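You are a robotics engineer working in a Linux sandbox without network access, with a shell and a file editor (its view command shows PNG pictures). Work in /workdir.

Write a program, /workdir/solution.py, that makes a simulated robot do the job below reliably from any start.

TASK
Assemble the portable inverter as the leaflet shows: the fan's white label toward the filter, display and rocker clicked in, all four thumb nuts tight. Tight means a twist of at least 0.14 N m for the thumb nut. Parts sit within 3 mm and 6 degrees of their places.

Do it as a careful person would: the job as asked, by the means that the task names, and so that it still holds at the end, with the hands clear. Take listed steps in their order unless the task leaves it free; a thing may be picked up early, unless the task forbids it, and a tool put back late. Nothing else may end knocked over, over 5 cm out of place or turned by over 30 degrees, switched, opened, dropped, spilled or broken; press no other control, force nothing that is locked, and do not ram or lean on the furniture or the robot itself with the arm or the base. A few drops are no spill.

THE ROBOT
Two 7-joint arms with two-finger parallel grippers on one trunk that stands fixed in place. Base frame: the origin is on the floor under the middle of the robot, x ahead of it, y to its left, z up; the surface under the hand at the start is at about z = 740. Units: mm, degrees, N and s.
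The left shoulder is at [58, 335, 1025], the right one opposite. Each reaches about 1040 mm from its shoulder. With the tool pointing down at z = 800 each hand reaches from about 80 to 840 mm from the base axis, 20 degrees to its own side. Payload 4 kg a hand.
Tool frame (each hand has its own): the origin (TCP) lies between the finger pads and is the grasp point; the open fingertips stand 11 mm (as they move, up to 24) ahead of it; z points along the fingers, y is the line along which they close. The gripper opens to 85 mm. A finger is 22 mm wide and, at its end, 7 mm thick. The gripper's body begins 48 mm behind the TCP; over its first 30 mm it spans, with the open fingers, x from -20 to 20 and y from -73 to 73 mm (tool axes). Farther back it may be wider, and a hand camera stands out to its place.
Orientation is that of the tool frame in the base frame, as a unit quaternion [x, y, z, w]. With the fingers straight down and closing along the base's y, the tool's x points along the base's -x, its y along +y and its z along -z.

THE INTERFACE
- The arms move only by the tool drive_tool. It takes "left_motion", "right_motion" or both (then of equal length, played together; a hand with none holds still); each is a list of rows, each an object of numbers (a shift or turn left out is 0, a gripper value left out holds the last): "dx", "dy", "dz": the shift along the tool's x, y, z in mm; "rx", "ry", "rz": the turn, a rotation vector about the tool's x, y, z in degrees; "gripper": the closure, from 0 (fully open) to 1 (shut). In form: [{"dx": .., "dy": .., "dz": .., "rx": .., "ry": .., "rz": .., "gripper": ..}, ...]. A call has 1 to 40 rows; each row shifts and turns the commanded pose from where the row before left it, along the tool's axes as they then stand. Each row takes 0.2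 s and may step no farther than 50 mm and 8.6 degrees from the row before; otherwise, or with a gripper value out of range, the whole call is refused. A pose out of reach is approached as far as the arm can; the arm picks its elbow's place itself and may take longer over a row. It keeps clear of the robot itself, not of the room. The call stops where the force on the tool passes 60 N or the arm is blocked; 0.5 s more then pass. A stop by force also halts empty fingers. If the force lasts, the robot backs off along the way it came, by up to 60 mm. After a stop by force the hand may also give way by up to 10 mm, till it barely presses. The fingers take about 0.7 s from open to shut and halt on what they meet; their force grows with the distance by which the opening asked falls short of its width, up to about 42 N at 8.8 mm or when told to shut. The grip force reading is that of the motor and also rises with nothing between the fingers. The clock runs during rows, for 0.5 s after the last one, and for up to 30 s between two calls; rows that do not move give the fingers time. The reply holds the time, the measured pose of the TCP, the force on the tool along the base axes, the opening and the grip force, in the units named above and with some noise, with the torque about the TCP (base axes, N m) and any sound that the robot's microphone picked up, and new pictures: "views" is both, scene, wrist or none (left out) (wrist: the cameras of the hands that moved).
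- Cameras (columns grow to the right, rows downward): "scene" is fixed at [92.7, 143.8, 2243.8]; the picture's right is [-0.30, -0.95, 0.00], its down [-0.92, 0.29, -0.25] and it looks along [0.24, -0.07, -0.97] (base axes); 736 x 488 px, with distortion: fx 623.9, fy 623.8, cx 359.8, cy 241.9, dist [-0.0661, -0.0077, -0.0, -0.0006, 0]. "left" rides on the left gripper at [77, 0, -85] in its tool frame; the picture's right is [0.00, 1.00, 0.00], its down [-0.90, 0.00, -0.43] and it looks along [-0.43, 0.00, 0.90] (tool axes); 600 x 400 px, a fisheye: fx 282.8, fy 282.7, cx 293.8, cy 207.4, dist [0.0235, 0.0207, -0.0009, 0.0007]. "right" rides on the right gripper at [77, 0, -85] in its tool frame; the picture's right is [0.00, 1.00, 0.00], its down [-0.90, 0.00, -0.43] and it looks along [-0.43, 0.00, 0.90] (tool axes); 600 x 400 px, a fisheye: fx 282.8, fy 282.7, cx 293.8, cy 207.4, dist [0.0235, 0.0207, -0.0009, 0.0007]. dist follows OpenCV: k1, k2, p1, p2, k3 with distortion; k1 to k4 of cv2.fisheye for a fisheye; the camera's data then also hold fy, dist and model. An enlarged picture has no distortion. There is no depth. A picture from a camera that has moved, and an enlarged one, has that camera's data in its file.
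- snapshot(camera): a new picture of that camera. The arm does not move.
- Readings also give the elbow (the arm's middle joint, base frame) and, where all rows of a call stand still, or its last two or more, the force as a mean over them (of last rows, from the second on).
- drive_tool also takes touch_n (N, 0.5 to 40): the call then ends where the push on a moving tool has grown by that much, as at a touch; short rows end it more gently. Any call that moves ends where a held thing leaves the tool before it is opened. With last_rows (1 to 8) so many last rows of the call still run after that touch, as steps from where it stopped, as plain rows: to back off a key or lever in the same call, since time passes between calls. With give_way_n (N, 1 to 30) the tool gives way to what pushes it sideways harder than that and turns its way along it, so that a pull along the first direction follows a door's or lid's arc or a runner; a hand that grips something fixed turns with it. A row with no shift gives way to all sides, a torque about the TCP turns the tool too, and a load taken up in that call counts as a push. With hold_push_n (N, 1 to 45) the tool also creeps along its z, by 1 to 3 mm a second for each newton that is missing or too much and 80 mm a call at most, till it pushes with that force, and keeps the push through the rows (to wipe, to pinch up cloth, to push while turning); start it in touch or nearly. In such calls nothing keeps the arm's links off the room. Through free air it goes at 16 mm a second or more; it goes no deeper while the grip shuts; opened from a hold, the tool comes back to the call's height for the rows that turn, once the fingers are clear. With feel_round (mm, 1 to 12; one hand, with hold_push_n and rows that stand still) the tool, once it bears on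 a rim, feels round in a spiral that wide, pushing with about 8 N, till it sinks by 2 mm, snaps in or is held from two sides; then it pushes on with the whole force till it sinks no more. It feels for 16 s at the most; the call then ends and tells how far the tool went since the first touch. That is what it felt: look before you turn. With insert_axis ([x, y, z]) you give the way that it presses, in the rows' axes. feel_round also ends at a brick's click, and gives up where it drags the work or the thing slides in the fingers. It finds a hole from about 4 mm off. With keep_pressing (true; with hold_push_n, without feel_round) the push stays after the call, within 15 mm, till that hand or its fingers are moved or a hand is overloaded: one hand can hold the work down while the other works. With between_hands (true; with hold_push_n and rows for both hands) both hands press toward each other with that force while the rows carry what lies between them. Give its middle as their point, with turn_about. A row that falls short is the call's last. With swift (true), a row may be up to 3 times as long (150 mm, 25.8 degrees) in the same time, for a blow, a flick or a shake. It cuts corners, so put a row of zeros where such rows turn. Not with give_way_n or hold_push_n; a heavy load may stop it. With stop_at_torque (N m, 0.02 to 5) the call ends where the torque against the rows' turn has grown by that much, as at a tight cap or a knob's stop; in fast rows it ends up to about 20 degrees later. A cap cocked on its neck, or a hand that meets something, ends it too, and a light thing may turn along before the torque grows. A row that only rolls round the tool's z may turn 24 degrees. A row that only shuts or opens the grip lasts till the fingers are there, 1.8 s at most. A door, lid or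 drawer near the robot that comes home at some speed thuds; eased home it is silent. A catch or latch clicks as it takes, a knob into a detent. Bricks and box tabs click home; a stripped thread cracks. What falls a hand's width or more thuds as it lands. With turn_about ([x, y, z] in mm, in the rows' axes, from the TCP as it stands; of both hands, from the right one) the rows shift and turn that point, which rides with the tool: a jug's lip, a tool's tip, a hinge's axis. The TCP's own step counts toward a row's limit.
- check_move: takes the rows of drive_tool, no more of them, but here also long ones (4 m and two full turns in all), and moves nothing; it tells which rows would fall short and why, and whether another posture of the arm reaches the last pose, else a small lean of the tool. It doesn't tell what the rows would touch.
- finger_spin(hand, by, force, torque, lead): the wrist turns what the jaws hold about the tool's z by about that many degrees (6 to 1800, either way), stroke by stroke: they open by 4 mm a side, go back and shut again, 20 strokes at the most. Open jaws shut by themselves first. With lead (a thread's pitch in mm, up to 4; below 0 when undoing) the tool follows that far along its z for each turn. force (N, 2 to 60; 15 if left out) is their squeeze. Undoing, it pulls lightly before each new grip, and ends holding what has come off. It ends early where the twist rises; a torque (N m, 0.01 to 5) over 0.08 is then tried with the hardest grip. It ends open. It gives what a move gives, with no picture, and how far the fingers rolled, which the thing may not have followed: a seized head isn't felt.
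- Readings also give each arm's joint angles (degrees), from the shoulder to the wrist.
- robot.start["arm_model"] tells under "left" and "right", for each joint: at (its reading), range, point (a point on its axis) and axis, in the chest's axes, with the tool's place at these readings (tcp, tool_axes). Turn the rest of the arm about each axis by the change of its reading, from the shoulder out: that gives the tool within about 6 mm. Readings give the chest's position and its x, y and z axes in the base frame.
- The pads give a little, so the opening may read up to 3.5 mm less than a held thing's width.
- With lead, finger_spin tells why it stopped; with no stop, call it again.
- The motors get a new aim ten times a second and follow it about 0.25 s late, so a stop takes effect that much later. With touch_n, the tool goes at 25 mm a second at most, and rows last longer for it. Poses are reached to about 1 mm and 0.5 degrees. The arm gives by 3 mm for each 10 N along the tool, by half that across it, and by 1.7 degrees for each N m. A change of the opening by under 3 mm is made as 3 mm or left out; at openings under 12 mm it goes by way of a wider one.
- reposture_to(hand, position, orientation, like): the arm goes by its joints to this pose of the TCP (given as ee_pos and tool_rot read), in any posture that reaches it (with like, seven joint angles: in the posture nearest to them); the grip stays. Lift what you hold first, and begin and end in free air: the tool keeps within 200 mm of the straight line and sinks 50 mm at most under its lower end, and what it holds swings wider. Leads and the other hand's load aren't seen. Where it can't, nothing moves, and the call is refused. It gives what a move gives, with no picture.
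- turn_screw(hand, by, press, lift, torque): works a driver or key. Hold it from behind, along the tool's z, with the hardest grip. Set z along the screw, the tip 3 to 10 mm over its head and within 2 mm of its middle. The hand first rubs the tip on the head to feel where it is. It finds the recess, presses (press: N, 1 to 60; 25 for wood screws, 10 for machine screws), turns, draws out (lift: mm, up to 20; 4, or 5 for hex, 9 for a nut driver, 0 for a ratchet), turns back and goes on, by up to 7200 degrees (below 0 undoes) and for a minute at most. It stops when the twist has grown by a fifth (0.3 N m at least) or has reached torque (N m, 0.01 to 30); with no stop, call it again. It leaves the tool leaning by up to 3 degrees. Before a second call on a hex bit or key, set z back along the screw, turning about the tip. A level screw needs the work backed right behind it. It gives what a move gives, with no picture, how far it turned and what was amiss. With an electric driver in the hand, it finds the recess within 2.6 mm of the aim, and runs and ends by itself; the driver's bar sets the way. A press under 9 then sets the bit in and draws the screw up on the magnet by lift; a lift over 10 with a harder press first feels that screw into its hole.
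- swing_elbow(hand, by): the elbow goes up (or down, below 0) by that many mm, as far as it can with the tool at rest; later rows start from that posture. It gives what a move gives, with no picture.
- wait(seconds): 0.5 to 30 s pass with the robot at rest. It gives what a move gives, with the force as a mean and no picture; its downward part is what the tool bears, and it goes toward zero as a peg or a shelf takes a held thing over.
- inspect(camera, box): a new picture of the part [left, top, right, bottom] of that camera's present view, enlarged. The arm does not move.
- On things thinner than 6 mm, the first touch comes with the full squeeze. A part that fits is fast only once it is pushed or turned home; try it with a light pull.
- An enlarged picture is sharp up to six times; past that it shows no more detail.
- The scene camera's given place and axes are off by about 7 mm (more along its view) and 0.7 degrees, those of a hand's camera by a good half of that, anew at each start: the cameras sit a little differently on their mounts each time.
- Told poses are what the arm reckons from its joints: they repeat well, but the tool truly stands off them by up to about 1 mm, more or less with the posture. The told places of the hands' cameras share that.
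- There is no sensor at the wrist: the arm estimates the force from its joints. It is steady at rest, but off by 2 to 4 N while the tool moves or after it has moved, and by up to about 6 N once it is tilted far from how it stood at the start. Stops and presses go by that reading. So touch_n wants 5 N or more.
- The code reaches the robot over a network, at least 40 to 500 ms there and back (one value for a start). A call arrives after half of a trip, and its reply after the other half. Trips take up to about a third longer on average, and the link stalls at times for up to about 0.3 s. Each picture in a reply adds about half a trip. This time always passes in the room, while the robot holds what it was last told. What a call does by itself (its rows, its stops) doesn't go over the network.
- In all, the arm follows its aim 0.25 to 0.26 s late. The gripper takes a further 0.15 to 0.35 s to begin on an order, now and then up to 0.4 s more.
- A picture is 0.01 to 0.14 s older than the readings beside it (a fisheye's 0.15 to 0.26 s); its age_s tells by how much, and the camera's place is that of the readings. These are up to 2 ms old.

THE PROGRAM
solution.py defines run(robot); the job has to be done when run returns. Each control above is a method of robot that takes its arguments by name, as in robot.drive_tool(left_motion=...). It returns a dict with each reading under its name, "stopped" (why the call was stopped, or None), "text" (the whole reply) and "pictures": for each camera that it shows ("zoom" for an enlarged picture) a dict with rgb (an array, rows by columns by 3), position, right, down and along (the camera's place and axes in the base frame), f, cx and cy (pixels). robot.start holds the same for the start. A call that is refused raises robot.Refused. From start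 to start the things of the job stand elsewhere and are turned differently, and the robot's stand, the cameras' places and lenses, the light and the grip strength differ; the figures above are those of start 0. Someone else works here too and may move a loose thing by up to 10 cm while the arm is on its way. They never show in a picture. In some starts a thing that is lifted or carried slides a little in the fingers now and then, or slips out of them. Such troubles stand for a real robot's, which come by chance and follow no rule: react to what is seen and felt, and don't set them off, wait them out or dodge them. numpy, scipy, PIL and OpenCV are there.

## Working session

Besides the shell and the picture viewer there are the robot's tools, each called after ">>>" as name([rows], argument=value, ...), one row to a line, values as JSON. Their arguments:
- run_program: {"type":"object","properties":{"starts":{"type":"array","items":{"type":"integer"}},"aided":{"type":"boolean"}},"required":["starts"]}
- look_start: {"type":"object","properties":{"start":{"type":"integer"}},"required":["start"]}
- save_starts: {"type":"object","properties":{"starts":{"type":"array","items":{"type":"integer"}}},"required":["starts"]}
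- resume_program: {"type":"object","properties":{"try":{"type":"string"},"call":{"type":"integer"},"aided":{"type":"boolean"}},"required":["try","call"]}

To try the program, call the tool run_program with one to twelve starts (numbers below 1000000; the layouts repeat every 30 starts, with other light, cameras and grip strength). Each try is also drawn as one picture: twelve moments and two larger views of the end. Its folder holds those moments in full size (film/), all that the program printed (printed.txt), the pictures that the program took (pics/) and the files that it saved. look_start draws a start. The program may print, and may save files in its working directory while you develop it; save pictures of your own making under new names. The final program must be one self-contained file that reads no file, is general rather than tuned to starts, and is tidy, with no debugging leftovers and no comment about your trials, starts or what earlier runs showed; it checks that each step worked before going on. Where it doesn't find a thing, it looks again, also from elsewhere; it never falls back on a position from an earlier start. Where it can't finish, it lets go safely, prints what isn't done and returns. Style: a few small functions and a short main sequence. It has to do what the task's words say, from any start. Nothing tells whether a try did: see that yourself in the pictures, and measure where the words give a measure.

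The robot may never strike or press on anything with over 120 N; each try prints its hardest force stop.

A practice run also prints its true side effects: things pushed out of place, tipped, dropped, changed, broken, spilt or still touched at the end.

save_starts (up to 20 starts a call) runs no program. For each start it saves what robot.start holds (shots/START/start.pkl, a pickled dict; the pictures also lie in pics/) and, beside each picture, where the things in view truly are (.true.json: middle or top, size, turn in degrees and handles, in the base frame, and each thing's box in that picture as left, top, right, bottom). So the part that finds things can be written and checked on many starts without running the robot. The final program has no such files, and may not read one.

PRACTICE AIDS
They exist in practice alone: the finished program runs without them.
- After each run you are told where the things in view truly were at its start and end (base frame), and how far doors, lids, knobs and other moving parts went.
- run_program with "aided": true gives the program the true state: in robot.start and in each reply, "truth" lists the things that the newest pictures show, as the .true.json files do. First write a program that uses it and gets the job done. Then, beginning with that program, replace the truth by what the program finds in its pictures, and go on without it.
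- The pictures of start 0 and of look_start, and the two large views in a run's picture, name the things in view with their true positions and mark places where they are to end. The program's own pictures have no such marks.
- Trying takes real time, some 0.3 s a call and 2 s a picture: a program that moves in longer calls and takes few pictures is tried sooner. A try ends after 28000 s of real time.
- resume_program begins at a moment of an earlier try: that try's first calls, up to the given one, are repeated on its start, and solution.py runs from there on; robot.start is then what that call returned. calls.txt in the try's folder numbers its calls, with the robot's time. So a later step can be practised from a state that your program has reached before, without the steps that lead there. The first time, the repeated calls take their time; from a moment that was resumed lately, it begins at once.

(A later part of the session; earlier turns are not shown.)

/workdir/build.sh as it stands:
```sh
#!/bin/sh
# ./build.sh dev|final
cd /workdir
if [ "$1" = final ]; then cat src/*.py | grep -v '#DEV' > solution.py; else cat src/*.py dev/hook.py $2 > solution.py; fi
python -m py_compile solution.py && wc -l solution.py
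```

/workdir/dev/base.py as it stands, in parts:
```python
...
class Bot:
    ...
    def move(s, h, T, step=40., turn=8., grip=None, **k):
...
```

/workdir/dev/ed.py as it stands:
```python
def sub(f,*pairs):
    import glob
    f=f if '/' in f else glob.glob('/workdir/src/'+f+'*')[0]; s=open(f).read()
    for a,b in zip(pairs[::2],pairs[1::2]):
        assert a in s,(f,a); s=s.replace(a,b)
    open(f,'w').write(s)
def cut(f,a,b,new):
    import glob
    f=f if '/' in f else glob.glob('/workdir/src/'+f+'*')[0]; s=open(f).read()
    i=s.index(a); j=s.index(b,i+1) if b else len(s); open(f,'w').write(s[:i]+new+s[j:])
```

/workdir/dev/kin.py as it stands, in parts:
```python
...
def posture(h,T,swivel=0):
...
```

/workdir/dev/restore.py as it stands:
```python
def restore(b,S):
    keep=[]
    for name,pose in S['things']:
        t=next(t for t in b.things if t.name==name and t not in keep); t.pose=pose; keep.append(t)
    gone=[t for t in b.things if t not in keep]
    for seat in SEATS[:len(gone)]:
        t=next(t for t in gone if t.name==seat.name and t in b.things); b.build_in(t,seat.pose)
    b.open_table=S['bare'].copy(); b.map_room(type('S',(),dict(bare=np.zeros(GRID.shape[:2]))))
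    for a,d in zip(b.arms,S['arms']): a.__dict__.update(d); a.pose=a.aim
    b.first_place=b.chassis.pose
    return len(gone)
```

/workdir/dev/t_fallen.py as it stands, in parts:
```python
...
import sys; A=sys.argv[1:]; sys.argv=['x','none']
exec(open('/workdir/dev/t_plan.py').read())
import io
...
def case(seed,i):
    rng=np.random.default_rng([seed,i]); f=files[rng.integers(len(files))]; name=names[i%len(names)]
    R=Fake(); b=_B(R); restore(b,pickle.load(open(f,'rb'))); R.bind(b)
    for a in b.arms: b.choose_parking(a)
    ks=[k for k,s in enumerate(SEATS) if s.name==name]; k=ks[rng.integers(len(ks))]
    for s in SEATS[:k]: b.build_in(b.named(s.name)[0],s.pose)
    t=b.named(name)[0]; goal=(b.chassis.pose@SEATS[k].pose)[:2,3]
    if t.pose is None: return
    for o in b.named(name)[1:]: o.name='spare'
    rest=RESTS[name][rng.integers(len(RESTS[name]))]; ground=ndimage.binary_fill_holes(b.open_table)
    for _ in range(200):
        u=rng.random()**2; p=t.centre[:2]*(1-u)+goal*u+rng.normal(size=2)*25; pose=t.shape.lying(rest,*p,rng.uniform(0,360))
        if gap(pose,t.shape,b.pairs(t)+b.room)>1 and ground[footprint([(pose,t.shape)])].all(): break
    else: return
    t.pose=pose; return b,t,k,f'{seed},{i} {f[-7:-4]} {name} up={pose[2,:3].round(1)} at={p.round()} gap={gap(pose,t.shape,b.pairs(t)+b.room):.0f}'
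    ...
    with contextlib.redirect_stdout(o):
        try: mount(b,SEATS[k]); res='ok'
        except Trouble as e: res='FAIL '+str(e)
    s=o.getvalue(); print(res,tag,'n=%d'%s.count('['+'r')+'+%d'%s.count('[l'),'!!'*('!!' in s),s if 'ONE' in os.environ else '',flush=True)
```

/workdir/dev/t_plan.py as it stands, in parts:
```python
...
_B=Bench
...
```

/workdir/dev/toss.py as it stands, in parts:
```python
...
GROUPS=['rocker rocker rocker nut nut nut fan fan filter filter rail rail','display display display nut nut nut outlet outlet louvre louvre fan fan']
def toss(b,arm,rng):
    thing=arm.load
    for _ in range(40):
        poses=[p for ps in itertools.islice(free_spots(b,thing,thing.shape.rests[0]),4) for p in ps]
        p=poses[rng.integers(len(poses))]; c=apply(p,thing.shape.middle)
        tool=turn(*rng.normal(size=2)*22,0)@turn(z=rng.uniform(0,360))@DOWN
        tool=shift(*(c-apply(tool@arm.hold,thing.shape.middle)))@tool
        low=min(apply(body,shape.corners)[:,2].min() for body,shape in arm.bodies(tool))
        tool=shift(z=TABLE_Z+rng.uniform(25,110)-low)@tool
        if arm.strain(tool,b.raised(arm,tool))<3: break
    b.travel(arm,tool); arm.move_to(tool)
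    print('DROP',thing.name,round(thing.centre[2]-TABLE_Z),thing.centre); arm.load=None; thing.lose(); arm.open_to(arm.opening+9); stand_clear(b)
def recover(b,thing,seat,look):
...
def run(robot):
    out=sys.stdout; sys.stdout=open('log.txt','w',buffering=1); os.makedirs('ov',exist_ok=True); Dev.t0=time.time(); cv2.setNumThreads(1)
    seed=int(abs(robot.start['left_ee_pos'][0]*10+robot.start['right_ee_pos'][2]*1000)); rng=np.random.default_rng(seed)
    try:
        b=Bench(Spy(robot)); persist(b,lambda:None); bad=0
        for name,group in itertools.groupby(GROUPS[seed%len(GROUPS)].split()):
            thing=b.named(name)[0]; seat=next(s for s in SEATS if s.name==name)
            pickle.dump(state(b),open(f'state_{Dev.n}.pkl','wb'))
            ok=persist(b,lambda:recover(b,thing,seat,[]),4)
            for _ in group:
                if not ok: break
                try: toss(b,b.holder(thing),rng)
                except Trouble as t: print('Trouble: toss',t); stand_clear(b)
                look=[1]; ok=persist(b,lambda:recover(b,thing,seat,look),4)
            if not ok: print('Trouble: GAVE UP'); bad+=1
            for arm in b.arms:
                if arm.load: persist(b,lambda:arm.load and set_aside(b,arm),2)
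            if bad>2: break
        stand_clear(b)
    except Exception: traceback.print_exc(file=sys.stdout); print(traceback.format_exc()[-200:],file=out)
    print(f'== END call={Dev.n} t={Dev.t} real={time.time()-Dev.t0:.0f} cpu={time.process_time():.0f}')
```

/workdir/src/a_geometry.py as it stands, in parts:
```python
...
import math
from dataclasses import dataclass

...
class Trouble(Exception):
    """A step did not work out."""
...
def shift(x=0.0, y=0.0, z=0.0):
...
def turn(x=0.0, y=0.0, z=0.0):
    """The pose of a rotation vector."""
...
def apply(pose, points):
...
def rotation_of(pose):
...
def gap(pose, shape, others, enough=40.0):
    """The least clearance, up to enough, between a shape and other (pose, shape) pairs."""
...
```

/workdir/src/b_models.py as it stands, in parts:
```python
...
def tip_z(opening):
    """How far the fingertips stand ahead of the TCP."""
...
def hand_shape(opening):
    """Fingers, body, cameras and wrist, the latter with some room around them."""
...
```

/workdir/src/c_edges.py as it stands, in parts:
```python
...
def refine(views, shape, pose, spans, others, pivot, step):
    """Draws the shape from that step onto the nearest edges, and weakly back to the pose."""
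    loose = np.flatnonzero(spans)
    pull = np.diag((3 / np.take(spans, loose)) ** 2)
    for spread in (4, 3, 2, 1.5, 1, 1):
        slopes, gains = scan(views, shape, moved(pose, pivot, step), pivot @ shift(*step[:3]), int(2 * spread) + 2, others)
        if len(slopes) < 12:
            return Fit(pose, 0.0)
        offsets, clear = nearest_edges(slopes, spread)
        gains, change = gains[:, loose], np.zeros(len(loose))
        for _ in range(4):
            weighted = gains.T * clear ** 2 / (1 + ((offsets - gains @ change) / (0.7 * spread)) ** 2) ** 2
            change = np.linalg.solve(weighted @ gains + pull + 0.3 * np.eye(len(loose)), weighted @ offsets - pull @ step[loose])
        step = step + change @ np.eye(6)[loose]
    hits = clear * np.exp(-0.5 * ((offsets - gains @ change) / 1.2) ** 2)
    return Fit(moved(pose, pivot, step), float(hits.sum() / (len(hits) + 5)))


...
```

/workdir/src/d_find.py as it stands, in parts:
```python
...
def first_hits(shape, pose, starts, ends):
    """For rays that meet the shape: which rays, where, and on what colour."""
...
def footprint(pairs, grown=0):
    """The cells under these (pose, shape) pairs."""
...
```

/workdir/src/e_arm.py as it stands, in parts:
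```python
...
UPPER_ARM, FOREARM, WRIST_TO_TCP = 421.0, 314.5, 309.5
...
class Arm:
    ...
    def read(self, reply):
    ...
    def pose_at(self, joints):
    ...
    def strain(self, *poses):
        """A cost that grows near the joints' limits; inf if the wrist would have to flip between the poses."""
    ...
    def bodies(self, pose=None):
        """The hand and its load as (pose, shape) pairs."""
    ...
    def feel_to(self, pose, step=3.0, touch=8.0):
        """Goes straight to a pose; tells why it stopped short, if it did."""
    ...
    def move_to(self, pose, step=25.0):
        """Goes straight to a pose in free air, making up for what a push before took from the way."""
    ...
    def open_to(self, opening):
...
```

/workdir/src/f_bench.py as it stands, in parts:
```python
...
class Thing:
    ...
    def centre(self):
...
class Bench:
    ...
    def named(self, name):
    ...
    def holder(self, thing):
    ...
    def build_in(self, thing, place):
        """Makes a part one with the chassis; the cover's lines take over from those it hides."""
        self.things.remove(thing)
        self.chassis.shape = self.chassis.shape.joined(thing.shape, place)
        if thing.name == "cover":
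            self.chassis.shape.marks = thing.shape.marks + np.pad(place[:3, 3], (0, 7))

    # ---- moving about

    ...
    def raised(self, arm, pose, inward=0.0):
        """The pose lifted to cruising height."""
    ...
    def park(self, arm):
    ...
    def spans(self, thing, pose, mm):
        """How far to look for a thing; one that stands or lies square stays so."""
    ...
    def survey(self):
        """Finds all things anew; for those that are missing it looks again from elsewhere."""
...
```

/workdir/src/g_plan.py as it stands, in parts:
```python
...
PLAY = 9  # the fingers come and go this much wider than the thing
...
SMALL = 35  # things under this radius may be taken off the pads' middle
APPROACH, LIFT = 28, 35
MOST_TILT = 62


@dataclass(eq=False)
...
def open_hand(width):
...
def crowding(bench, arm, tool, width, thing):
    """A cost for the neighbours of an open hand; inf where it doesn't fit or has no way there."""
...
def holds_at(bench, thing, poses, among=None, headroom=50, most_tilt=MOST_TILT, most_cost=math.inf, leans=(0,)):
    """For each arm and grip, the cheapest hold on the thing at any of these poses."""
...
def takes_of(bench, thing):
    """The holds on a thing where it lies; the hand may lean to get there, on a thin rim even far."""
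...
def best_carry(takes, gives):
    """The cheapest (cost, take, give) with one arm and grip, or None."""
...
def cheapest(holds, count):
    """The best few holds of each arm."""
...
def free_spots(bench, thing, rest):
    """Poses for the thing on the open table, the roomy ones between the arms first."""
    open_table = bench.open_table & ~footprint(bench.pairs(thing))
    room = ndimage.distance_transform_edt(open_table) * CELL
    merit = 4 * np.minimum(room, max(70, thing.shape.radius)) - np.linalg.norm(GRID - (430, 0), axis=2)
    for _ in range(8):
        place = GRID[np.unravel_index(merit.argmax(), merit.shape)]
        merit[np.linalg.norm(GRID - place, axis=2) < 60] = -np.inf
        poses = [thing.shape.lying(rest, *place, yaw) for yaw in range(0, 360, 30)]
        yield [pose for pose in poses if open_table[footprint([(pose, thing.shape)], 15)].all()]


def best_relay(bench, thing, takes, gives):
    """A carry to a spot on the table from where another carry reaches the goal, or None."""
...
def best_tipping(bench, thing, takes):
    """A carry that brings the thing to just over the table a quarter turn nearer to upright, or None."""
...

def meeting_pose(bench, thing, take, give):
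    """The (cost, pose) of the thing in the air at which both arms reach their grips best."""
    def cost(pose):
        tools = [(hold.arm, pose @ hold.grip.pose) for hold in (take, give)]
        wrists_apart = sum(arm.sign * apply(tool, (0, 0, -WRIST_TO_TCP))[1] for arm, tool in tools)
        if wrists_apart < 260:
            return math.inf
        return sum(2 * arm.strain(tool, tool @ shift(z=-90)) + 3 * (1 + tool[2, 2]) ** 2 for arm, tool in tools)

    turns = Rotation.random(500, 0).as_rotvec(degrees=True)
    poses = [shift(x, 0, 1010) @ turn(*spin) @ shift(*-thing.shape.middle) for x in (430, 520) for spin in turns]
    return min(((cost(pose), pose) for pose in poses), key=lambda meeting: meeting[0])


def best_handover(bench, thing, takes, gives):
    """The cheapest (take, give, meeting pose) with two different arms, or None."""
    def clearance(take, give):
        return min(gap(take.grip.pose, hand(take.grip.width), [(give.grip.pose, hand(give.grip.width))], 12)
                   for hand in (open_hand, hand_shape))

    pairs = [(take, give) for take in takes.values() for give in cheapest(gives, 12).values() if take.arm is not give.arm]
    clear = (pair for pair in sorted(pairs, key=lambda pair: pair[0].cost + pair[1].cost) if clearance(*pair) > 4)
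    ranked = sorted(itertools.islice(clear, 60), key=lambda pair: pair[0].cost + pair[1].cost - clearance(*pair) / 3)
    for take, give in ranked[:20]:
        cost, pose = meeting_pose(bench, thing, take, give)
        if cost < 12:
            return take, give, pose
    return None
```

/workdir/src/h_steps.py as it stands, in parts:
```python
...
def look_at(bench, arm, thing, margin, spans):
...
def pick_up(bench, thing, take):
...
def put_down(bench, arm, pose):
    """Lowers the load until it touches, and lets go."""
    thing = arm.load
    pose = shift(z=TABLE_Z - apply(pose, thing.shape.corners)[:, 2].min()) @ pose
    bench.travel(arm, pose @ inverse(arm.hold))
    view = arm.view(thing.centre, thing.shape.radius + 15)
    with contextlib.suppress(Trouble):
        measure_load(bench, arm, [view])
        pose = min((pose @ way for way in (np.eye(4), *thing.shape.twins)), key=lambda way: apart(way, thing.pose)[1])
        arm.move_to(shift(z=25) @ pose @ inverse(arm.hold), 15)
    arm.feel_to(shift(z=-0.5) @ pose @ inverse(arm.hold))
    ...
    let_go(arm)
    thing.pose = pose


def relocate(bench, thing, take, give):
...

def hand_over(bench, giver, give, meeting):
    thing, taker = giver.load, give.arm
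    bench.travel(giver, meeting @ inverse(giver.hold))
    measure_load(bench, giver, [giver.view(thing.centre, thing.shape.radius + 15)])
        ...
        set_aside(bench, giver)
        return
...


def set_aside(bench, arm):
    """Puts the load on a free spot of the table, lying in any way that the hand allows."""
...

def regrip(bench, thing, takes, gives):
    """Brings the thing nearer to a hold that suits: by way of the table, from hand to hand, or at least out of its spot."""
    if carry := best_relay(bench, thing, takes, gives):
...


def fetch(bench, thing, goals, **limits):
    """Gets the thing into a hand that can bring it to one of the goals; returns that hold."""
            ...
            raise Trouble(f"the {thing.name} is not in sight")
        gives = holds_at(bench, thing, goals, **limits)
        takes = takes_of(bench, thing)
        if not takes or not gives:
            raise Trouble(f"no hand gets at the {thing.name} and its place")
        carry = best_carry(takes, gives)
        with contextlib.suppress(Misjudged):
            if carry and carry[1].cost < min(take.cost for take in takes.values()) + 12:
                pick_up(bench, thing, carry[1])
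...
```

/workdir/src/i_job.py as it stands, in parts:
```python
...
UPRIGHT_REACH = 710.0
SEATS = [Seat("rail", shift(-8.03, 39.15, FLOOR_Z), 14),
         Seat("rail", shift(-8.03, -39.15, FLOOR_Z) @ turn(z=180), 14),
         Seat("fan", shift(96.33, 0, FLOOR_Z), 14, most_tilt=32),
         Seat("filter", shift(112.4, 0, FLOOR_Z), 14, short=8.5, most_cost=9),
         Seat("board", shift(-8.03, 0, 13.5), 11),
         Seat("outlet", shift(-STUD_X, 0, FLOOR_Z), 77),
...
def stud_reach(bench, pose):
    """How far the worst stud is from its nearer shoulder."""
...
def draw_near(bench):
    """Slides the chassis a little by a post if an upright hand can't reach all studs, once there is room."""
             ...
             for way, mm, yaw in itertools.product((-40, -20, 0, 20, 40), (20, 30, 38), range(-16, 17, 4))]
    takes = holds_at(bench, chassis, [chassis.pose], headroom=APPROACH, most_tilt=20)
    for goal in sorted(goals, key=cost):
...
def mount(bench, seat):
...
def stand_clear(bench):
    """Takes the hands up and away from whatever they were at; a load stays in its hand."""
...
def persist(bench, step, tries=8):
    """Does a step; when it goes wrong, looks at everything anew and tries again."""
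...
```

```bash
cd /workdir && export OMP_NUM_THREADS=1 OPENBLAS_NUM_THREADS=1 && sed -i "s/except Trouble as e: res='FAIL '+str(e)/except Trouble as e: res='FAIL '+str(e)+' @'+'>'.join(f.name for f in traceback.extract_tb(e.__traceback__)[-4:])/" dev/t_fallen.py && for c in 1,0 1,120 2,10 1,34 1,88 1,169 1,129 1,28 1,53 1,97 2,19 2,191; do ONE=${c#*,} python dev/t_fallen.py ${c%,*} 1 2>&1 | awk '!/unreachable row/ || !s++' | awk '!/hand gap/ || s++<2' | cut -c1-420; done
```

```text
FAIL the right arm has no clear way @fetch>regrip>hand_over>travel 1,0 L14 rail up=[ 0.   0.6 -0.8] at=[461. 128.] gap=23 n=0+1    rail [l w16 t31 e74
FAIL the right arm has no clear way @regrip>hand_over>park>travel 1,120 L14 rail up=[ 0. -1.  0.] at=[373. 105.] gap=32 n=1+1 !!   rail [r w18 t15 e86 [l w16 t21 e101 > t75 e107 j-111 air]   !! right hand gap -3.7 ['fetch', 'regrip', 'hand_over', 'move_to', 'feel_to']

FAIL the right arm has no clear way @fetch>regrip>hand_over>travel 2,10 L23 rail up=[ 0.  0. -1.] at=[466.  98.] gap=18 n=1+1    rail [r w14 t0 e55 > t0 e64 j-38] [l w16 t0 e102
FAIL the right arm has no clear way @regrip>hand_over>park>travel 1,34 L08 louvre up=[-1.   0.   0.3] at=[554. -26.] gap=8 n=1+2 !!   louvre [l w14 t0 e82 > t0 e97 j118] LEAN -32 [ 0. -3. 74.] [ 0.    0.5  -0.87] 43 [r w2 t44 e43 [l w58 t28 e88 > t75 e98 j-116 air]   !! right hand gap -31.2 ['fetch', 'regrip', 'hand_over', 'move_to', 'feel_to']

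FAIL the rocker can't be taken the right way round @<module>>mount>mount>fetch 1,88 L04 rocker up=[-1.   0.   0.3] at=[518. -10.] gap=19 n=8+1    rocker [l w32 t17 e78 > t0 e96 j-42] [r w32 t0 e95 > t0 e95 j139] [r w32 t0 e95 > t0 e95 j139] [r w32 t0 e95 > t0 e95 j139] [r w32 t0 e95 > t0 e95 j139] [r w32 t0 e95 > t0 e95 j139] [r w32 t0 e95 > t0 e95 j139] [r w32 t0 e95 > t0 e95 j139] [r w32 t0 e95
FAIL the nut can't be taken the right way round @<module>>mount>mount>fetch 1,169 L06 nut up=[ 0.  0. -1.] at=[ 408. -161.] gap=40 n=9+0    nut [r w22 t0 e118 > t0 e101 j-47] [r w22 t0 e101 > t0 e101 j-47] [r w22 t0 e101 > t0 e101 j-47] [r w22 t0 e101 > t0 e101 j-47] [r w22 t0 e101 > t0 e101 j-47] [r w22 t0 e101 > t0 e101 j-47] [r w22 t0 e101 > t0 e101 j-47] [r w22 t0 e101 > t0 e101 j-47] [r w22 t0 e101
FAIL no hand gets at the nut and its place @<module>>mount>mount>fetch 1,129 L23 nut up=[ 0.  0. -1.] at=[ 522. -237.] gap=40 n=0+0    nut
ok 1,28 L18 rocker up=[-1.   0.   0.3] at=[690. -78.] gap=40 n=2+1 !!   rocker [r w32 t2 e42   !! right hand gap -4.1 ['fetch', 'set_aside', 'put_down', 'feel_to']
 > t15 e72 j12]   !! right hand gap -4.1 ['fetch', 'set_aside', 'put_down', 'let_go', 'let_go', 'open_to']
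 [r w32 t31 e53 > t60 e55 j-145] [l w32 t0 e99 > t0 e76 j-91]
ok 1,53 L26 outlet up=[1. 0. 0.] at=[652. -63.] gap=2 n=1+1 !!   outlet [r w76 t15 e83   !! right hand gap -2.2 ['fetch', 'regrip', 'pick_up', 'take_hold', 'reach_for', 'close_on', 'close_on', 'open_to']
 [l w2 t23 e99 > t68 e89 j-140 air] > t0 e71 j3]
ok 1,97 L27 display up=[ 0.  0. -1.] at=[ 382. -264.] gap=40 n=2+2 !!   display [r w32 t15 e114 > t15 e88 j-33]   !! left hand gap -5.9 ['fetch', 'regrip', 'relocate', 'pick_up', 'take_hold', 'reach_for', 'move_to', 'feel_to']
   !! left hand gap -1.2 ['fetch', 'regrip', 'relocate', 'pick_up', 'take_hold', 'reach_for', 'move_to', 'feel_to']
 [l w46 t45 e119 > t45 e83 j150] [r w32 t0 e102 > t0 e73 j55] (4s)
ok 2,19 L28 nut up=[ 0.  0. -1.] at=[ 438. -173.] gap=40 n=3+1 !!   nut [r w22 t0 e113 > t0 e108 j-49] [r w22 t30 e128 > t60 e59 j-161]   !! right hand gap -0.3 ['fetch', 'regrip', 'relocate', 'pick_up', 'take_hold', 'travel', 'rise', 'move_to', 'feel_to']
 [r w22 t45 e131 > t45 e81 j-152] [l w22 t0 e108 > t0 e87 j47] (16s)
ok 2,191 L09 fan up=[-1.  0.  0.] at=[ 512. -180.] gap=29 n=1+0 !!   fan [r w60 t60 e128   !! right hand gap -2.8 ['lower', 'feel_to']
 > t30 e58 j-97]
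```

```bash
cd /workdir && export OMP_NUM_THREADS=1 OPENBLAS_NUM_THREADS=1 && python - <<'E'
import sys; sys.path.insert(0,'/workdir/dev')
from ed import *
sub('i','most_tilt=32','most_tilt=20')
cut('g','def best_handover',None,'''def passing_gap(take, give):
    """The least clearance between two hands on one thing, as either comes or goes."""
    return min(gap(one.grip.pose @ shift(z=-back), hand, [(other.grip.pose, hand_shape(other.grip.width))], 12)
               for one, other in ((take, give), (give, take))
               for back, hand in ((0, hand_shape(one.grip.width)), *((z, open_hand(one.grip.width)) for z in (0, 20, 50)),
                                  (90, hand_shape(85)), (130, hand_shape(85))))


def best_handover(bench, thing, takes, gives):
    """The cheapest (take, give, meeting pose) with two different arms, or None."""
    pairs = [(take, give) for take in takes.values() for give in cheapest(gives, 12).values() if take.arm is not give.arm]
    clear = (pair for pair in sorted(pairs, key=lambda pair: pair[0].cost + pair[1].cost) if passing_gap(*pair) > 4)
    ranked = sorted(itertools.islice(clear, 60), key=lambda pair: pair[0].cost + pair[1].cost - passing_gap(*pair) / 3)
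    for take, give in ranked[:20]:
        cost, pose = meeting_pose(thing, take, give)
        if cost < 12:
            return take, give, pose
    return None


''')
sub('g','def meeting_pose(bench, thing,','def meeting_pose(thing,','def best_handover(bench, thing,','def best_handover(thing,')
cut('h','def regrip(','def fetch(','''def next_move(bench, thing, takes, gives):
    """What brings the thing nearer to a hold that suits, by way of the table or from hand to hand; or None."""
    if carry := best_relay(bench, thing, takes, gives):
        return lambda: relocate(bench, thing, *carry[1:])
    spots = (holds_at(bench, thing, poses) for poses in free_spots(bench, thing, thing.shape.rests[0]))
    for holds in itertools.chain([gives], itertools.islice(spots, 2)) if thing.shape.radius > SMALL else []:
        if handover := best_handover(thing, takes, holds):
            return lambda: hand_over(bench, thing, *handover)
    if carry := best_tipping(bench, thing, takes):
        return lambda: relocate(bench, thing, *carry[1:])
    return None


def move_first(bench, thing, takes, gives):
    """What brings the thing, lying as it does, to a spot where there is a next move; or None."""
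    lying = thing.pose
    for poses in itertools.islice(free_spots(bench, thing, turn(*rotation_of(lying))), 5):
        for pose in poses[:1] if thing.shape.round and abs(lying[2, 2]) > 0.9 else poses:
            thing.pose = shift(z=2) @ pose
            carry = best_carry(takes, holds_at(bench, thing, [thing.pose], takes))
            onward = carry and next_move(bench, thing, takes_of(bench, thing), gives)
            thing.pose = lying
            if onward:
                return lambda: relocate(bench, thing, *carry[1:])
    return None


''')
sub('h','''def hand_over(bench, giver, give, meeting):
    thing, taker = giver.load, give.arm
''','''def hand_over(bench, thing, take, give, meeting):
    giver, taker = take.arm, give.arm
    pick_up(bench, thing, take)
''',
'''        carry = best_carry(takes, gives)
''','''        carry, easiest = best_carry(takes, gives), min(takes.values(), key=lambda take: take.cost)
''',
'''carry[1].cost < min(take.cost for take in takes.values()) + 12:''','carry[1].cost < easiest.cost + 12:',
'''            regrip(bench, thing, takes, gives)
''','''            if move := next_move(bench, thing, takes, gives) or move_first(bench, thing, takes, gives):
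                move()
            else:
                pick_up(bench, thing, easiest)
''',
'''            thing.pose = shift(z=2) @ pose
            carry = best_carry(takes, holds_at(bench, thing, [thing.pose], takes))
''','''            thing.pose = pose
            carry = best_carry(takes, holds_at(bench, thing, [pose], takes))
''')
sub('/workdir/dev/t_fallen.py',"""    t=b.named(name)[0]; goal""","""    with contextlib.redirect_stdout(io.StringIO()): draw_near(b); stand_clear(b)
    t=b.named(name)[0]; goal""")
E
(timeout 570 python dev/t_fallen.py 1 400 > /tmp/f1 2>&1 & timeout 570 python dev/t_fallen.py 2 400 > /tmp/f2 2>&1; wait); cat /tmp/f1 /tmp/f2 | grep -c '^ok'; cat /tmp/f1 /tmp/f2 | grep -v '^ok.*[0-9]  $' | cut -c1-190 | head -60
```

```text
348
FAIL the right arm has no clear way @fetch><lambda>>hand_over>travel 1,0 L14 rail up=[ 0.   0.6 -0.8] at=[461. 128.] gap=23 n=0+1  
ok 1,53 L26 outlet up=[1. 0. 0.] at=[652. -63.] gap=2 n=1+1 !! 
FAIL no hand gets at the rocker and its place @<module>>mount>mount>fetch 1,58 L01 rocker up=[-0.4  0.  -0.9] at=[ 541. -120.] gap=16 n=0+0  
ok 1,63 L20 outlet up=[-1.  0.  0.] at=[631. -53.] gap=2 n=1+1 !! 
ok 1,83 L12 outlet up=[-1.  0.  0.] at=[ 737. -156.] gap=2 n=1+1 !! 
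ok 1,97 L27 display up=[ 0.  0. -1.] at=[ 382. -264.] gap=40 n=2+2 !! 
ok 1,113 L16 outlet up=[-1.  0.  0.] at=[590. -87.] gap=2 n=1+1 !! 
FAIL no hand gets at the rocker and its place @<module>>mount>mount>fetch 1,118 L19 rocker up=[0.  1.  0.3] at=[ 533. -149.] gap=9 n=0+0  
FAIL the right arm has no clear way @<lambda>>hand_over>park>travel 1,120 L14 rail up=[ 0. -1.  0.] at=[373. 105.] gap=32 n=1+1 !! 
FAIL no hand gets at the nut and its place @<module>>mount>mount>fetch 1,129 L23 nut up=[ 0.  0. -1.] at=[ 522. -237.] gap=40 n=0+0  
FAIL no hand gets at the fan and its place @<module>>mount>mount>fetch 1,131 L27 fan up=[1. 0. 0.] at=[473. -33.] gap=4 n=0+0  
ok 1,134 L14 louvre up=[-1.   0.   0.3] at=[ 371. -186.] gap=14 n=1+0 !! 
ok 1,147 L02 display up=[ 0.  0. -1.] at=[ 493. -447.] gap=40 n=2+1 !! 
FAIL no hand gets at the rail and its place @<module>>mount>mount>fetch 1,150 L27 rail up=[ 0.   0.6 -0.8] at=[577.   4.] gap=2 n=0+0  
FAIL no hand gets at the outlet and its place @<module>>mount>mount>fetch 1,153 L17 outlet up=[-1.  0.  0.] at=[472. -64.] gap=2 n=0+0  
FAIL the right arm has no clear way @<lambda>>hand_over>park>travel 1,160 L26 rail up=[ 0.   0.6 -0.8] at=[735.  48.] gap=27 n=1+1 !! 
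FAIL no hand gets at the louvre and its place @<module>>mount>mount>fetch 1,164 L27 louvre up=[-1.   0.   0.3] at=[ 735. -266.] gap=40 n=0+0  
FAIL the right arm has no clear way @fetch><lambda>>hand_over>travel 2,10 L23 rail up=[ 0.  0. -1.] at=[463.  98.] gap=16 n=0+1  
FAIL no hand gets at the outlet and its place @<module>>mount>mount>fetch 2,13 L24 outlet up=[-1.  0.  0.] at=[556. -89.] gap=2 n=0+0  
ok 2,19 L28 nut up=[ 0.  0. -1.] at=[ 438. -173.] gap=40 n=3+1 !! 
FAIL no hand gets at the rocker and its place @<module>>mount>mount>fetch 2,38 L14 rocker up=[0.  1.  0.3] at=[ 663. -156.] gap=6 n=0+0  
FAIL no hand gets at the nut and its place @<module>>mount>mount>fetch 2,39 L19 nut up=[0. 0. 1.] at=[706. -28.] gap=8 n=0+0  
FAIL no hand gets at the filter and its place @<module>>mount>mount>fetch 2,42 L12 filter up=[-1.  0.  0.] at=[ 649. -156.] gap=3 n=0+0  
FAIL the right arm has no clear way @<lambda>>hand_over>park>travel 2,60 L13 rail up=[ 0.  0. -1.] at=[436. 137.] gap=27 n=1+1 !! 
ok 2,113 L09 outlet up=[-1.  0.  0.] at=[ 727. -104.] gap=2 n=2+1 !! 
ok 2,134 L00 louvre up=[-1.   0.   0.3] at=[ 455. -348.] gap=27 n=1+1 !! 
ok 2,138 L22 rocker up=[ 0.  0. -1.] at=[745. -11.] gap=21 n=1+2 !! 
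ok 2,143 L02 outlet up=[-1.   0.   0.2] at=[ 625. -166.] gap=10 n=2+1 !! 
FAIL the right arm has no clear way @fetch><lambda>>hand_over>travel 2,160 L14 rail up=[ 0.   0.6 -0.8] at=[426. 139.] gap=6 n=0+1  
FAIL no hand gets at the nut and its place @<module>>mount>mount>fetch 2,169 L08 nut up=[ 0.  0. -1.] at=[ 398. -140.] gap=40 n=0+0  
ok 2,184 L02 louvre up=[1. 0. 0.] at=[ 479. -352.] gap=18 n=1+0 !! 
ok 2,204 L03 louvre up=[-1.   0.   0.3] at=[ 605. -239.] gap=28 n=1+1 !! 
```

```bash
cd /workdir && export OMP_NUM_THREADS=1 OPENBLAS_NUM_THREADS=1 && cat > /tmp/h1.py <<'E'
import sys; B=sys.argv[1:]; sys.argv=['x','0','0']
exec(open('/workdir/dev/t_fallen.py').read())
_t=_B.travel
def travel(b,arm,pose):
    try: return _t(b,arm,pose)
    except Trouble:
        o=b.other(arm); print('\nFROM',arm.aim[:3,3],arm.aim[:3,2],arm.joints.round(),'TO',pose[:3,3],pose[:3,2],None if arm.posture(pose) is None else arm.posture(pose).round(),'OTHER',o.pose[:3,3],o.pose[:3,2])
        last=arm.posture(b.raised(arm,pose))
        for name,obs in (('things',b.pairs(arm.load)),('room',b.room),('hand',o.bodies()[:1])):
            print(name,[round(min(gap(*body,obs,20) for body in arm.bodies(arm.pose_at(j)))) for j in np.linspace(arm.joints,last,16)])
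        raise
_B.travel=travel
for c in B:
    b,t,k,tag=case(*map(int,c.split(','))); print(tag)
    try: mount(b,SEATS[k])
    except Trouble as e: print(e)
E
python /tmp/h1.py 1,0 1,120 1,160 2,10 2,60 2>&1 | grep -v '!!' | cut -c1-300
```

```text
1,0 L14 rail up=[ 0.   0.6 -0.8] at=[461. 128.] gap=23
  rail [l w16 t31 e74
FROM [ 390.68 -151.97 1077.5 ] [ 0.24  0.41 -0.88] [  11.   -5.   -0.  113.  -25.   55. -120.] TO [ 541.84 -140.78 1072.64] [ 0.01  0.99 -0.13] [-14.  41.  -0.  95. -75.  94. -69.] OTHER [ 520.19   22.96 1007.08] [-0.01 -0.99  0.13]
things [20, 20, 20, 20, 20, 20, 20, 20, 20, 20, 20, 20, 20, 20, 20, 20]
room [20, 20, 20, 20, 20, 20, 20, 20, 20, 20, 20, 13, 1, -11, -22, -35]
hand [20, 20, 20, 20, 20, 20, 20, 20, 20, 20, 20, 20, 20, 20, 20, 20]
the right arm has no clear way
1,120 L14 rail up=[ 0. -1.  0.] at=[373. 105.] gap=32

FROM [ 484.41 -110.43 1053.66] [-0.06  0.97 -0.25] [ -10.   35.   -0.  103.  -70.   88. -114.] TO [ 390.68 -151.97 1077.5 ] [ 0.24  0.41 -0.88] [  11.   -5.   -0.  113.  -25.   55. -120.] OTHER [ 425.05    3.95 1026.17] [ 0.28 -0.23 -0.93]
things [20, 20, 20, 20, 20, 20, 20, 20, 20, 20, 20, 20, 20, 20, 20, 20]
room [-4, 4, 13, 20, 20, 20, 20, 20, 20, 20, 20, 20, 20, 20, 20, 20]
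hand [20, 20, 20, 20, 20, 20, 20, 20, 20, 20, 20, 20, 20, 20, 20, 20]
the right arm has no clear way
1,160 L26 rail up=[ 0.   0.6 -0.8] at=[735.  48.] gap=27

FROM [ 546.04 -111.38 1052.06] [ 0.09  0.99 -0.07] [-11.  43.  -0. 102. -83.  90.  99.] TO [ 478.34 -149.87 1077.59] [ 0.24  0.41 -0.88] [   9.    6.   -0.  101.  -26.   57. -118.] OTHER [ 521.58   17.26 1008.82] [-0.09 -0.99  0.07]
things [20, 20, 20, 20, 20, 20, 20, 20, 20, 20, 20, 20, 20, 20, 20, 20]
room [-4, 5, 12, 20, 20, 20, 20, 20, 20, 20, 20, 20, 20, 20, 20, 20]
hand [20, 20, 20, 20, 20, 20, 20, 20, 20, 20, 20, 20, 20, 20, 20, 20]
the right arm has no clear way
2,10 L23 rail up=[ 0.  0. -1.] at=[463.  98.] gap=16
  rail [l w16 t0 e102
FROM [ 507.52 -207.86 1077.3 ] [ 0.24  0.41 -0.88] [  -1.   10.   -0.   97.  -28.   61. -109.] TO [ 541.84 -140.78 1072.64] [ 0.01  0.99 -0.13] [-14.  41.  -0.  95. -75.  94. -69.] OTHER [ 520.19   22.93 1007.08] [-0.01 -0.99  0.13]
things [20, 20, 20, 20, 20, 20, 20, 20, 20, 20, 20, 20, 20, 20, 20, 20]
room [20, 20, 20, 20, 20, 17, 10, 4, -2, -8, -13, -19, -24, -29, -33, -38]
hand [20, 20, 20, 20, 20, 20, 20, 20, 20, 20, 20, 20, 20, 20, 20, 20]
the right arm has no clear way
2,60 L13 rail up=[ 0.  0. -1.] at=[436. 137.] gap=27

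FROM [ 546.04 -111.36 1052.06] [ 0.09  0.99 -0.07] [-11.  43.  -0. 102. -83.  90.  99.] TO [ 457.   -147.7  1077.51] [ 0.24  0.41 -0.88] [  10.    4.   -0.  104.  -26.   56. -119.] OTHER [ 521.58   17.26 1008.82] [-0.09 -0.99  0.07]
things [20, 20, 20, 20, 20, 20, 20, 20, 20, 20, 20, 20, 20, 20, 20, 20]
room [-4, 6, 13, 20, 20, 20, 20, 20, 20, 20, 20, 20, 20, 20, 20, 20]
hand [20, 20, 20, 20, 20, 20, 20, 20, 20, 20, 20, 20, 20, 20, 20, 20]
the right arm has no clear way
```

```bash
cd /workdir && export OMP_NUM_THREADS=1 OPENBLAS_NUM_THREADS=1 && python - <<'E'
import sys; sys.path.insert(0,'/workdir/dev')
from ed import *
cut('g','def meeting_pose','def passing_gap','''def best_drag(bench, thing):
    """The (arm, tool, way) to draw a thing toward the open table with the shut fingertips on its top."""
    def room(way):
        return gap(shift(*way) @ thing.pose, thing.shape, bench.pairs(thing) + bench.room, 60)

    ways = [way for way in (50 * turn(z=yaw)[:3, 0] for yaw in range(0, 360, 20))
            if min(room(way / 3), room(way)) > min(room(0 * way), 2) - 0.5
            and bench.open_table[footprint([(shift(*way) @ thing.pose, thing.shape)])].all()]
    tops = first_hits(thing.shape, thing.pose, thing.centre + (0, 0, 200), thing.centre[None])[1]
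    for way, tilt in itertools.product(sorted(ways, key=lambda way: math.dist((thing.centre + way)[:2], MIDDLE) / 3 - room(way)), (0, 20, 40)):
        tools = [shift(*top) @ turn(z=yaw) @ turn(y=180 + slant) @ shift(11 * np.sign(slant), 0, -tip_z(0))
                 for top in tops for yaw in range(0, 360, 30) for slant in {tilt, -tilt}]
        costs = {(arm, i): sum(crowding(bench, arm, shift(*way * share) @ tool, -PLAY, thing) + arm.strain(tool, shift(*way) @ tool)
                               for share in (0, 0.5, 1)) for arm in bench.arms for i, tool in enumerate(tools)}
        if min(costs.values(), default=math.inf) < math.inf:
            arm, i = min(costs, key=costs.get)
            return arm, tools[i], shift(*way)
    raise Trouble(f"no hand gets at the {thing.name}")


def meeting_pose(bench, thing, take, give):
    """The pose of the thing in the air at which both arms reach their grips best, or None."""
    def tools(pose):
        return [(hold.arm, pose @ hold.grip.pose) for hold in (take, give)]

    def cost(pose):
        if sum(arm.sign * apply(tool, (0, 0, -WRIST_TO_TCP))[1] for arm, tool in tools(pose)) < 260:
            return math.inf
        return sum(2 * arm.strain(tool, tool @ shift(z=-90)) + 3 * (1 + tool[2, 2]) ** 2 for arm, tool in tools(pose))

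    turns = Rotation.random(500, 0).as_rotvec(degrees=True)
    poses = [shift(x, y, 1010) @ turn(*spin) @ shift(*-thing.shape.middle) for x, y in ((430, 0), (520, 0), (480, 70)) for spin in turns]
    for pose in itertools.takewhile(lambda pose: cost(pose) < 12, sorted(poses, key=cost)):
        waiting = [(arm, tool @ shift(z=-130)) for arm, tool in tools(pose)]
        if all(arm.posture(tool) is not None and gap(tool, hand_shape(85), bench.room) > 15 for arm, tool in waiting):
            return pose
    return None


''')
sub('g','def best_handover(thing,','def best_handover(bench, thing,',
'''        cost, pose = meeting_pose(thing, take, give)
        if cost < 12:
''','''        pose = meeting_pose(bench, thing, take, give)
        if pose is not None:
''',
'GRID - (430, 0)','GRID - MIDDLE',
'''MOST_TILT = 62
''','''MOST_TILT = 62
MIDDLE = (430, 0)  # where both arms reach well
''')
sub('h','best_handover(thing,','best_handover(bench, thing,',
'''def next_move(''','''def drag_out(bench, thing):
    """Draws a thing that no hand can grip out of its spot."""
    arm, tool, way = best_drag(bench, thing)
    bench.park(bench.other(arm))
    bench.travel(arm, tool @ shift(z=-APPROACH))
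    thing.doubted = True
    look_at(bench, arm, thing, 25, [bench.spans(thing, thing.pose, 4)])
    arm.open_to(0)
    arm.move_to(tool @ shift(z=-APPROACH), 18)
    arm.feel_to(shift(z=-5) @ tool, 2, touch=6)
    arm.feel_to(way @ shift(z=-2) @ arm.pose, 3, touch=20)
    arm.move_to(arm.pose @ shift(z=-APPROACH), 10)
    thing.pose = way @ thing.pose
    raise Trouble(f"the {thing.name} had to be drawn out")


def next_move(''',
'''        gives = holds_at(bench, thing, goals, **limits)
        takes = takes_of(bench, thing)
        if not takes or not gives:
            raise Trouble(f"no hand gets at the {thing.name} and its place")
''','''        takes, gives = takes_of(bench, thing), holds_at(bench, thing, goals, **limits)
        if not gives:
            raise Trouble(f"no hand gets at the {thing.name}'s place")
        if not takes:
            drag_out(bench, thing)
''')
sub('f','''the cover's lines take over from those it hides."""''','''the cover's lines and handle take over from what it hides."""''',
'''np.pad(place[:3, 3], (0, 7))
''','''np.pad(place[:3, 3], (0, 7))
            self.chassis.shape.pinches = [replace(pinch, point=apply(place, pinch.point)) for pinch in thing.shape.pinches]
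''')
sub('a','import dataclass','import dataclass, replace')
sub('/workdir/dev/t_fallen.py',"""        try: mount(b,SEATS[k]); res='ok'
""","""        try:
            for _ in range(4):
                try: mount(b,SEATS[k]); res='ok'; break
                except Trouble as e:
                    if 'drawn out' not in str(e) or _==3: raise
                    tag+=' DRAG'; stand_clear(b); b.open_table|=footprint(b.pairs(),12)
""")
E
python - <<'E'
exec(open('/workdir/dev/lib.py').read())
for slant in (20,-20):
    T=turn(y=180+slant)@shift(11*np.sign(slant),0,-tip_z(0)); print(slant,apply(T,[(11,0,tip_z(0)),(-11,0,tip_z(0))]).round(1).tolist())
E
for c in 1,0 1,120 1,160 2,10 2,60 1,58 1,118 1,129 1,131 1,150 1,153 1,164 2,13 2,38 2,39 2,42 2,169; do echo $c; done | xargs -P2 -I{} sh -c 'c={}; ONE=${c#*,} python dev/t_fallen.py ${c%,*} 1 2>&1 | awk "!/unreachable row/ || !s++" | awk "!/hand gap/ || s++<1" | cut -c1-330'
```

```text
20 [[-20.7, 0.0, 7.5], [0.0, 0.0, 0.0]]
-20 [[0.0, 0.0, 0.0], [20.7, 0.0, 7.5]]
ok 1,120 L14 rail up=[ 0. -1.  0.] at=[373. 105.] gap=32 n=1+1    rail [r w18 t15 e86 [l w16 t49 e77 > t42 e107 j143 air] > t0 e95 j65]
ok 1,0 L14 rail up=[ 0.   0.6 -0.8] at=[461. 128.] gap=23 n=1+1    rail [l w16 t31 e74 [r w16 t83 e105 > t97 e110 j-43 air] > t0 e60 j51]
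ok 1,160 L26 rail up=[ 0.   0.6 -0.8] at=[735.  48.] gap=27 n=1+1    rail [r w16 t31 e45 [l w16 t94 e105 > t86 e109 j105 air] > t0 e53 j83]
ok 2,10 L23 rail up=[ 0.  0. -1.] at=[463.  98.] gap=16 n=1+1    rail [l w16 t0 e102 [r w16 t83 e105 > t97 e110 j-43 air] > t0 e47 j47]
ok 2,60 L13 rail up=[ 0.  0. -1.] at=[436. 137.] gap=27 n=1+1    rail [r w16 t0 e79 [l w16 t94 e105 > t86 e109 j105 air] > t0 e60 j77]
ok 1,118 L19 rocker up=[0.  1.  0.3] at=[ 533. -149.] gap=9 DRAG n=2+0 !!   rocker   !! right hand gap -5.9 ['fetch', 'drag_out', 'feel_to']
  rocker [r w24 t28 e103 > t45 e97 j-145] [r w24 t0 e89 > t0 e70 j-27]
ok 1,58 L01 rocker up=[-0.4  0.  -0.9] at=[ 541. -120.] gap=16 DRAG n=1+2 !!   rocker   !! right hand gap -6.5 ['fetch', 'drag_out', 'feel_to']
  rocker [l w32 t23 e85 > t45 e111 j-24] [r w32 t45 e111 > t45 e96 j-145] [l w32 t0 e88 > t0 e50 j-107]
ok 1,131 L27 fan up=[1. 0. 0.] at=[473. -33.] gap=4 DRAG n=1+1 !!   fan   !! right hand gap -5.0 ['fetch', 'drag_out', 'feel_to']
  fan [r w60 t45 e117 > t45 e57 j-26] [l w20 t0 e105 > t0 e80 j-15]
ok 1,150 L27 rail up=[ 0.   0.6 -0.8] at=[577.   4.] gap=2 DRAG n=1+1 !!   rail   !! right hand gap -6.1 ['fetch', 'drag_out', 'feel_to']
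  rail [l w16 t34 e117 [r w16 t79 e86 > t86 e113 j-46 air] > t0 e72 j-133]
ok 1,129 L23 nut up=[ 0.  0. -1.] at=[ 521. -238.] gap=40 n=2+1    nut [r w22 t45 e120 > t45 e112 j-23] [l w22 t45 e111 > t45 e85 j142] [r w22 t0 e89 > t0 e31 j-123] (7s)
ok 1,153 L17 outlet up=[-1.  0.  0.] at=[472. -64.] gap=2 DRAG n=1+1 !!   outlet   !! right hand gap -5.0 ['fetch', 'drag_out', 'feel_to']
  outlet [l w76 t15 e97 [r w2 t38 e67 > t52 e105 j19 air] > t0 e89 j139]
FAIL the louvre had to be drawn out @mount>mount>fetch>drag_out 1,164 L27 louvre up=[-1.   0.   0.3] at=[ 735. -266.] gap=40 DRAG DRAG DRAG n=0+0 !!   louvre   !! right hand gap -6.7 ['fetch', 'drag_out', 'feel_to']

ok 2,38 L14 rocker up=[0.  1.  0.3] at=[ 663. -156.] gap=6 DRAG n=0+2 !!   rocker   !! right hand gap -5.9 ['fetch', 'drag_out', 'feel_to']
  rocker [l w24 t27 e67 > t45 e113 j21] [l w24 t0 e104 > t0 e74 j-31]
ok 2,13 L24 outlet up=[-1.  0.  0.] at=[556. -89.] gap=2 DRAG DRAG n=1+1 !!   outlet   !! right hand gap -5.0 ['fetch', 'drag_out', 'feel_to']
  outlet [r w76 t15 e79 [l w2 t23 e99 > t72 e97 j-114 air] > t0 e103 j-14]
FAIL no hand gets at the nut @mount>fetch>drag_out>best_drag 2,39 L19 nut up=[0. 0. 1.] at=[706. -28.] gap=8 n=0+0    nut
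ok 2,42 L12 filter up=[-1.  0.  0.] at=[ 649. -156.] gap=3 DRAG n=1+1 !!   filter   !! right hand gap -5.0 ['fetch', 'drag_out', 'feel_to']
  filter [r w60 t0 e80 [l w4 t74 e106 > t17 e86 j66 air] > t15 e50 j-53]
ok 2,169 L08 nut up=[ 0.  0. -1.] at=[ 398. -140.] gap=40 n=3+0    nut [r w22 t45 e116 > t45 e45 j29] [r w22 t45 e119 > t45 e73 j-145] [r w22 t0 e96 > t0 e32 j-40] (7s)
```

```bash
cd /workdir && export OMP_NUM_THREADS=1 OPENBLAS_NUM_THREADS=1 && cat > /tmp/h2.py <<'E'
import sys; B=sys.argv[1:]; sys.argv=['x','0','0']
exec(open('/workdir/dev/t_fallen.py').read())
b,t,k,tag=case(1,164); print(t.pose[:3,2], [(x.name,x.centre.round()) for x in b.things])
b.things=[b.chassis,t]; b.chassis.pose=shift(0,600)@b.chassis.pose
for p in ((430,-100),(560,-200),(700,-260)):
    out=[]
    for yaw in range(0,360,20):
        t.pose=t.shape.lying(turn(y=73),*p,yaw); T=takes_of(b,t); h=min(T.values(),key=lambda h:h.cost,default=None)
        out.append(f'{yaw}:'+(f'{h.arm.side[0]}{h.lean}/{h.grip.width:.0f}' if h else '---'))
    print(p,*out)
E
python /tmp/h2.py
```

```text
[ 0.95 -0.11  0.29] [('chassis', array([573.,  35., 786.])), ('cover', array([621., 450., 794.])), ('stand', array([ 570., -220.,  758.])), ('louvre', array([ 735., -266.,  744.])), ('display', array([ 375., -258.,  750.])), ('rocker', array([463.,  21., 751.])), ('nut', array([ 568., -427.,  746.])), ('nut', array([ 525., -362.,  746.])), ('nut', array([361., -65., 746.])), ('nut', array([ 459., -187.,  746.]))]
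(430, -100) 0:r24/2 20:l16/2 40:l16/2 60:l16/2 80:l16/2 100:l16/2 120:r16/2 140:r-16/2 160:r24/2 180:r-24/2 200:r-32/2 220:r24/2 240:r-16/2 260:r16/2 280:r16/2 300:r16/2 320:r16/2 340:r16/2
(560, -200) 0:r-32/2 20:l24/2 40:l24/2 60:l16/2 80:l16/2 100:r-16/2 120:l16/2 140:l16/2 160:l16/2 180:l16/2 200:l24/2 220:r32/2 240:r-40/2 260:r-32/2 280:r32/2 300:r32/2 320:r32/2 340:r32/2
(700, -260) 0:r-48/2 20:r-32/2 40:r-32/2 60:r-24/2 80:r-24/2 100:r-16/2 120:r16/2 140:r16/2 160:l16/2 180:r16/2 200:r16/2 220:r-16/2 240:r-24/2 260:r-24/2 280:r-32/2 300:r-40/2 320:r56/2 340:r56/2
```

```bash
cd /workdir && python - <<'E'
import sys; sys.path.insert(0,'/workdir/dev')
from ed import *
cut('/workdir/dev/toss.py','GROUPS=','def toss','TOSSES=dict(rail=1,fan=2,filter=1,outlet=1,louvre=1,display=3,rocker=1,nut=1)\n')
sub('/workdir/dev/toss.py','''        p=poses[rng.integers(len(poses))]; c=apply(p,thing.shape.middle)
''','''        c=apply(poses[rng.integers(len(poses))],thing.shape.middle) if poses else np.array([*MIDDLE,750])
''','''        if arm.strain(tool,b.raised(arm,tool))<3: break
''','''        if arm.strain(tool,b.raised(arm,tool))<3 and min(gap(*body,b.pairs(thing)+b.room) for z in (0,40,80) for body in arm.bodies(shift(z=z)@tool))>8: break
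    else: tool=arm.aim
''','range(40)','range(100)')
cut('/workdir/dev/toss.py','        for name,group in','        stand_clear(b)\n    except','''        for seat in SEATS[:12]:
            thing=b.named(seat.name)[0]; look=[]; ok=True
            if seat.name=='display' and seed%2:
                global UPRIGHT_REACH
                keep=UPRIGHT_REACH; UPRIGHT_REACH=stud_reach(b,b.chassis.pose)-8; print('DRAWTEST',b.chassis.centre); persist(b,lambda:draw_near(b),1); print('DRAWN',b.chassis.centre); UPRIGHT_REACH=keep
            persist(b,lambda:draw_near(b),2)
            for _ in range(TOSSES.get(seat.name,0)):
                ok=persist(b,lambda:recover(b,thing,seat,look),5)
                if not ok: break
                try: toss(b,b.holder(thing),rng)
                except Trouble as t: print('Trouble: toss',t); stand_clear(b)
                look=[1]
                if not b.holder(thing) and rng.random()<0.25: print('GOT dragtest'); persist(b,lambda:(b.survey(),thing.pose is None or drag_out(b,thing)),1)
            def last():
                if look or thing.pose is None: look.clear(); b.survey()
                recover(b,thing,seat,look) if seat.name in('nut','rail') else 0; mount(b,seat)
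            if not persist(b,last,5): print('Trouble: GAVE UP'); bad+=1
            for arm in b.arms:
                if arm.load: persist(b,lambda:arm.load and set_aside(b,arm),2)
            if bad>1: break
''')
E
./build.sh dev dev/toss.py
```

```text
2250 solution.py
```

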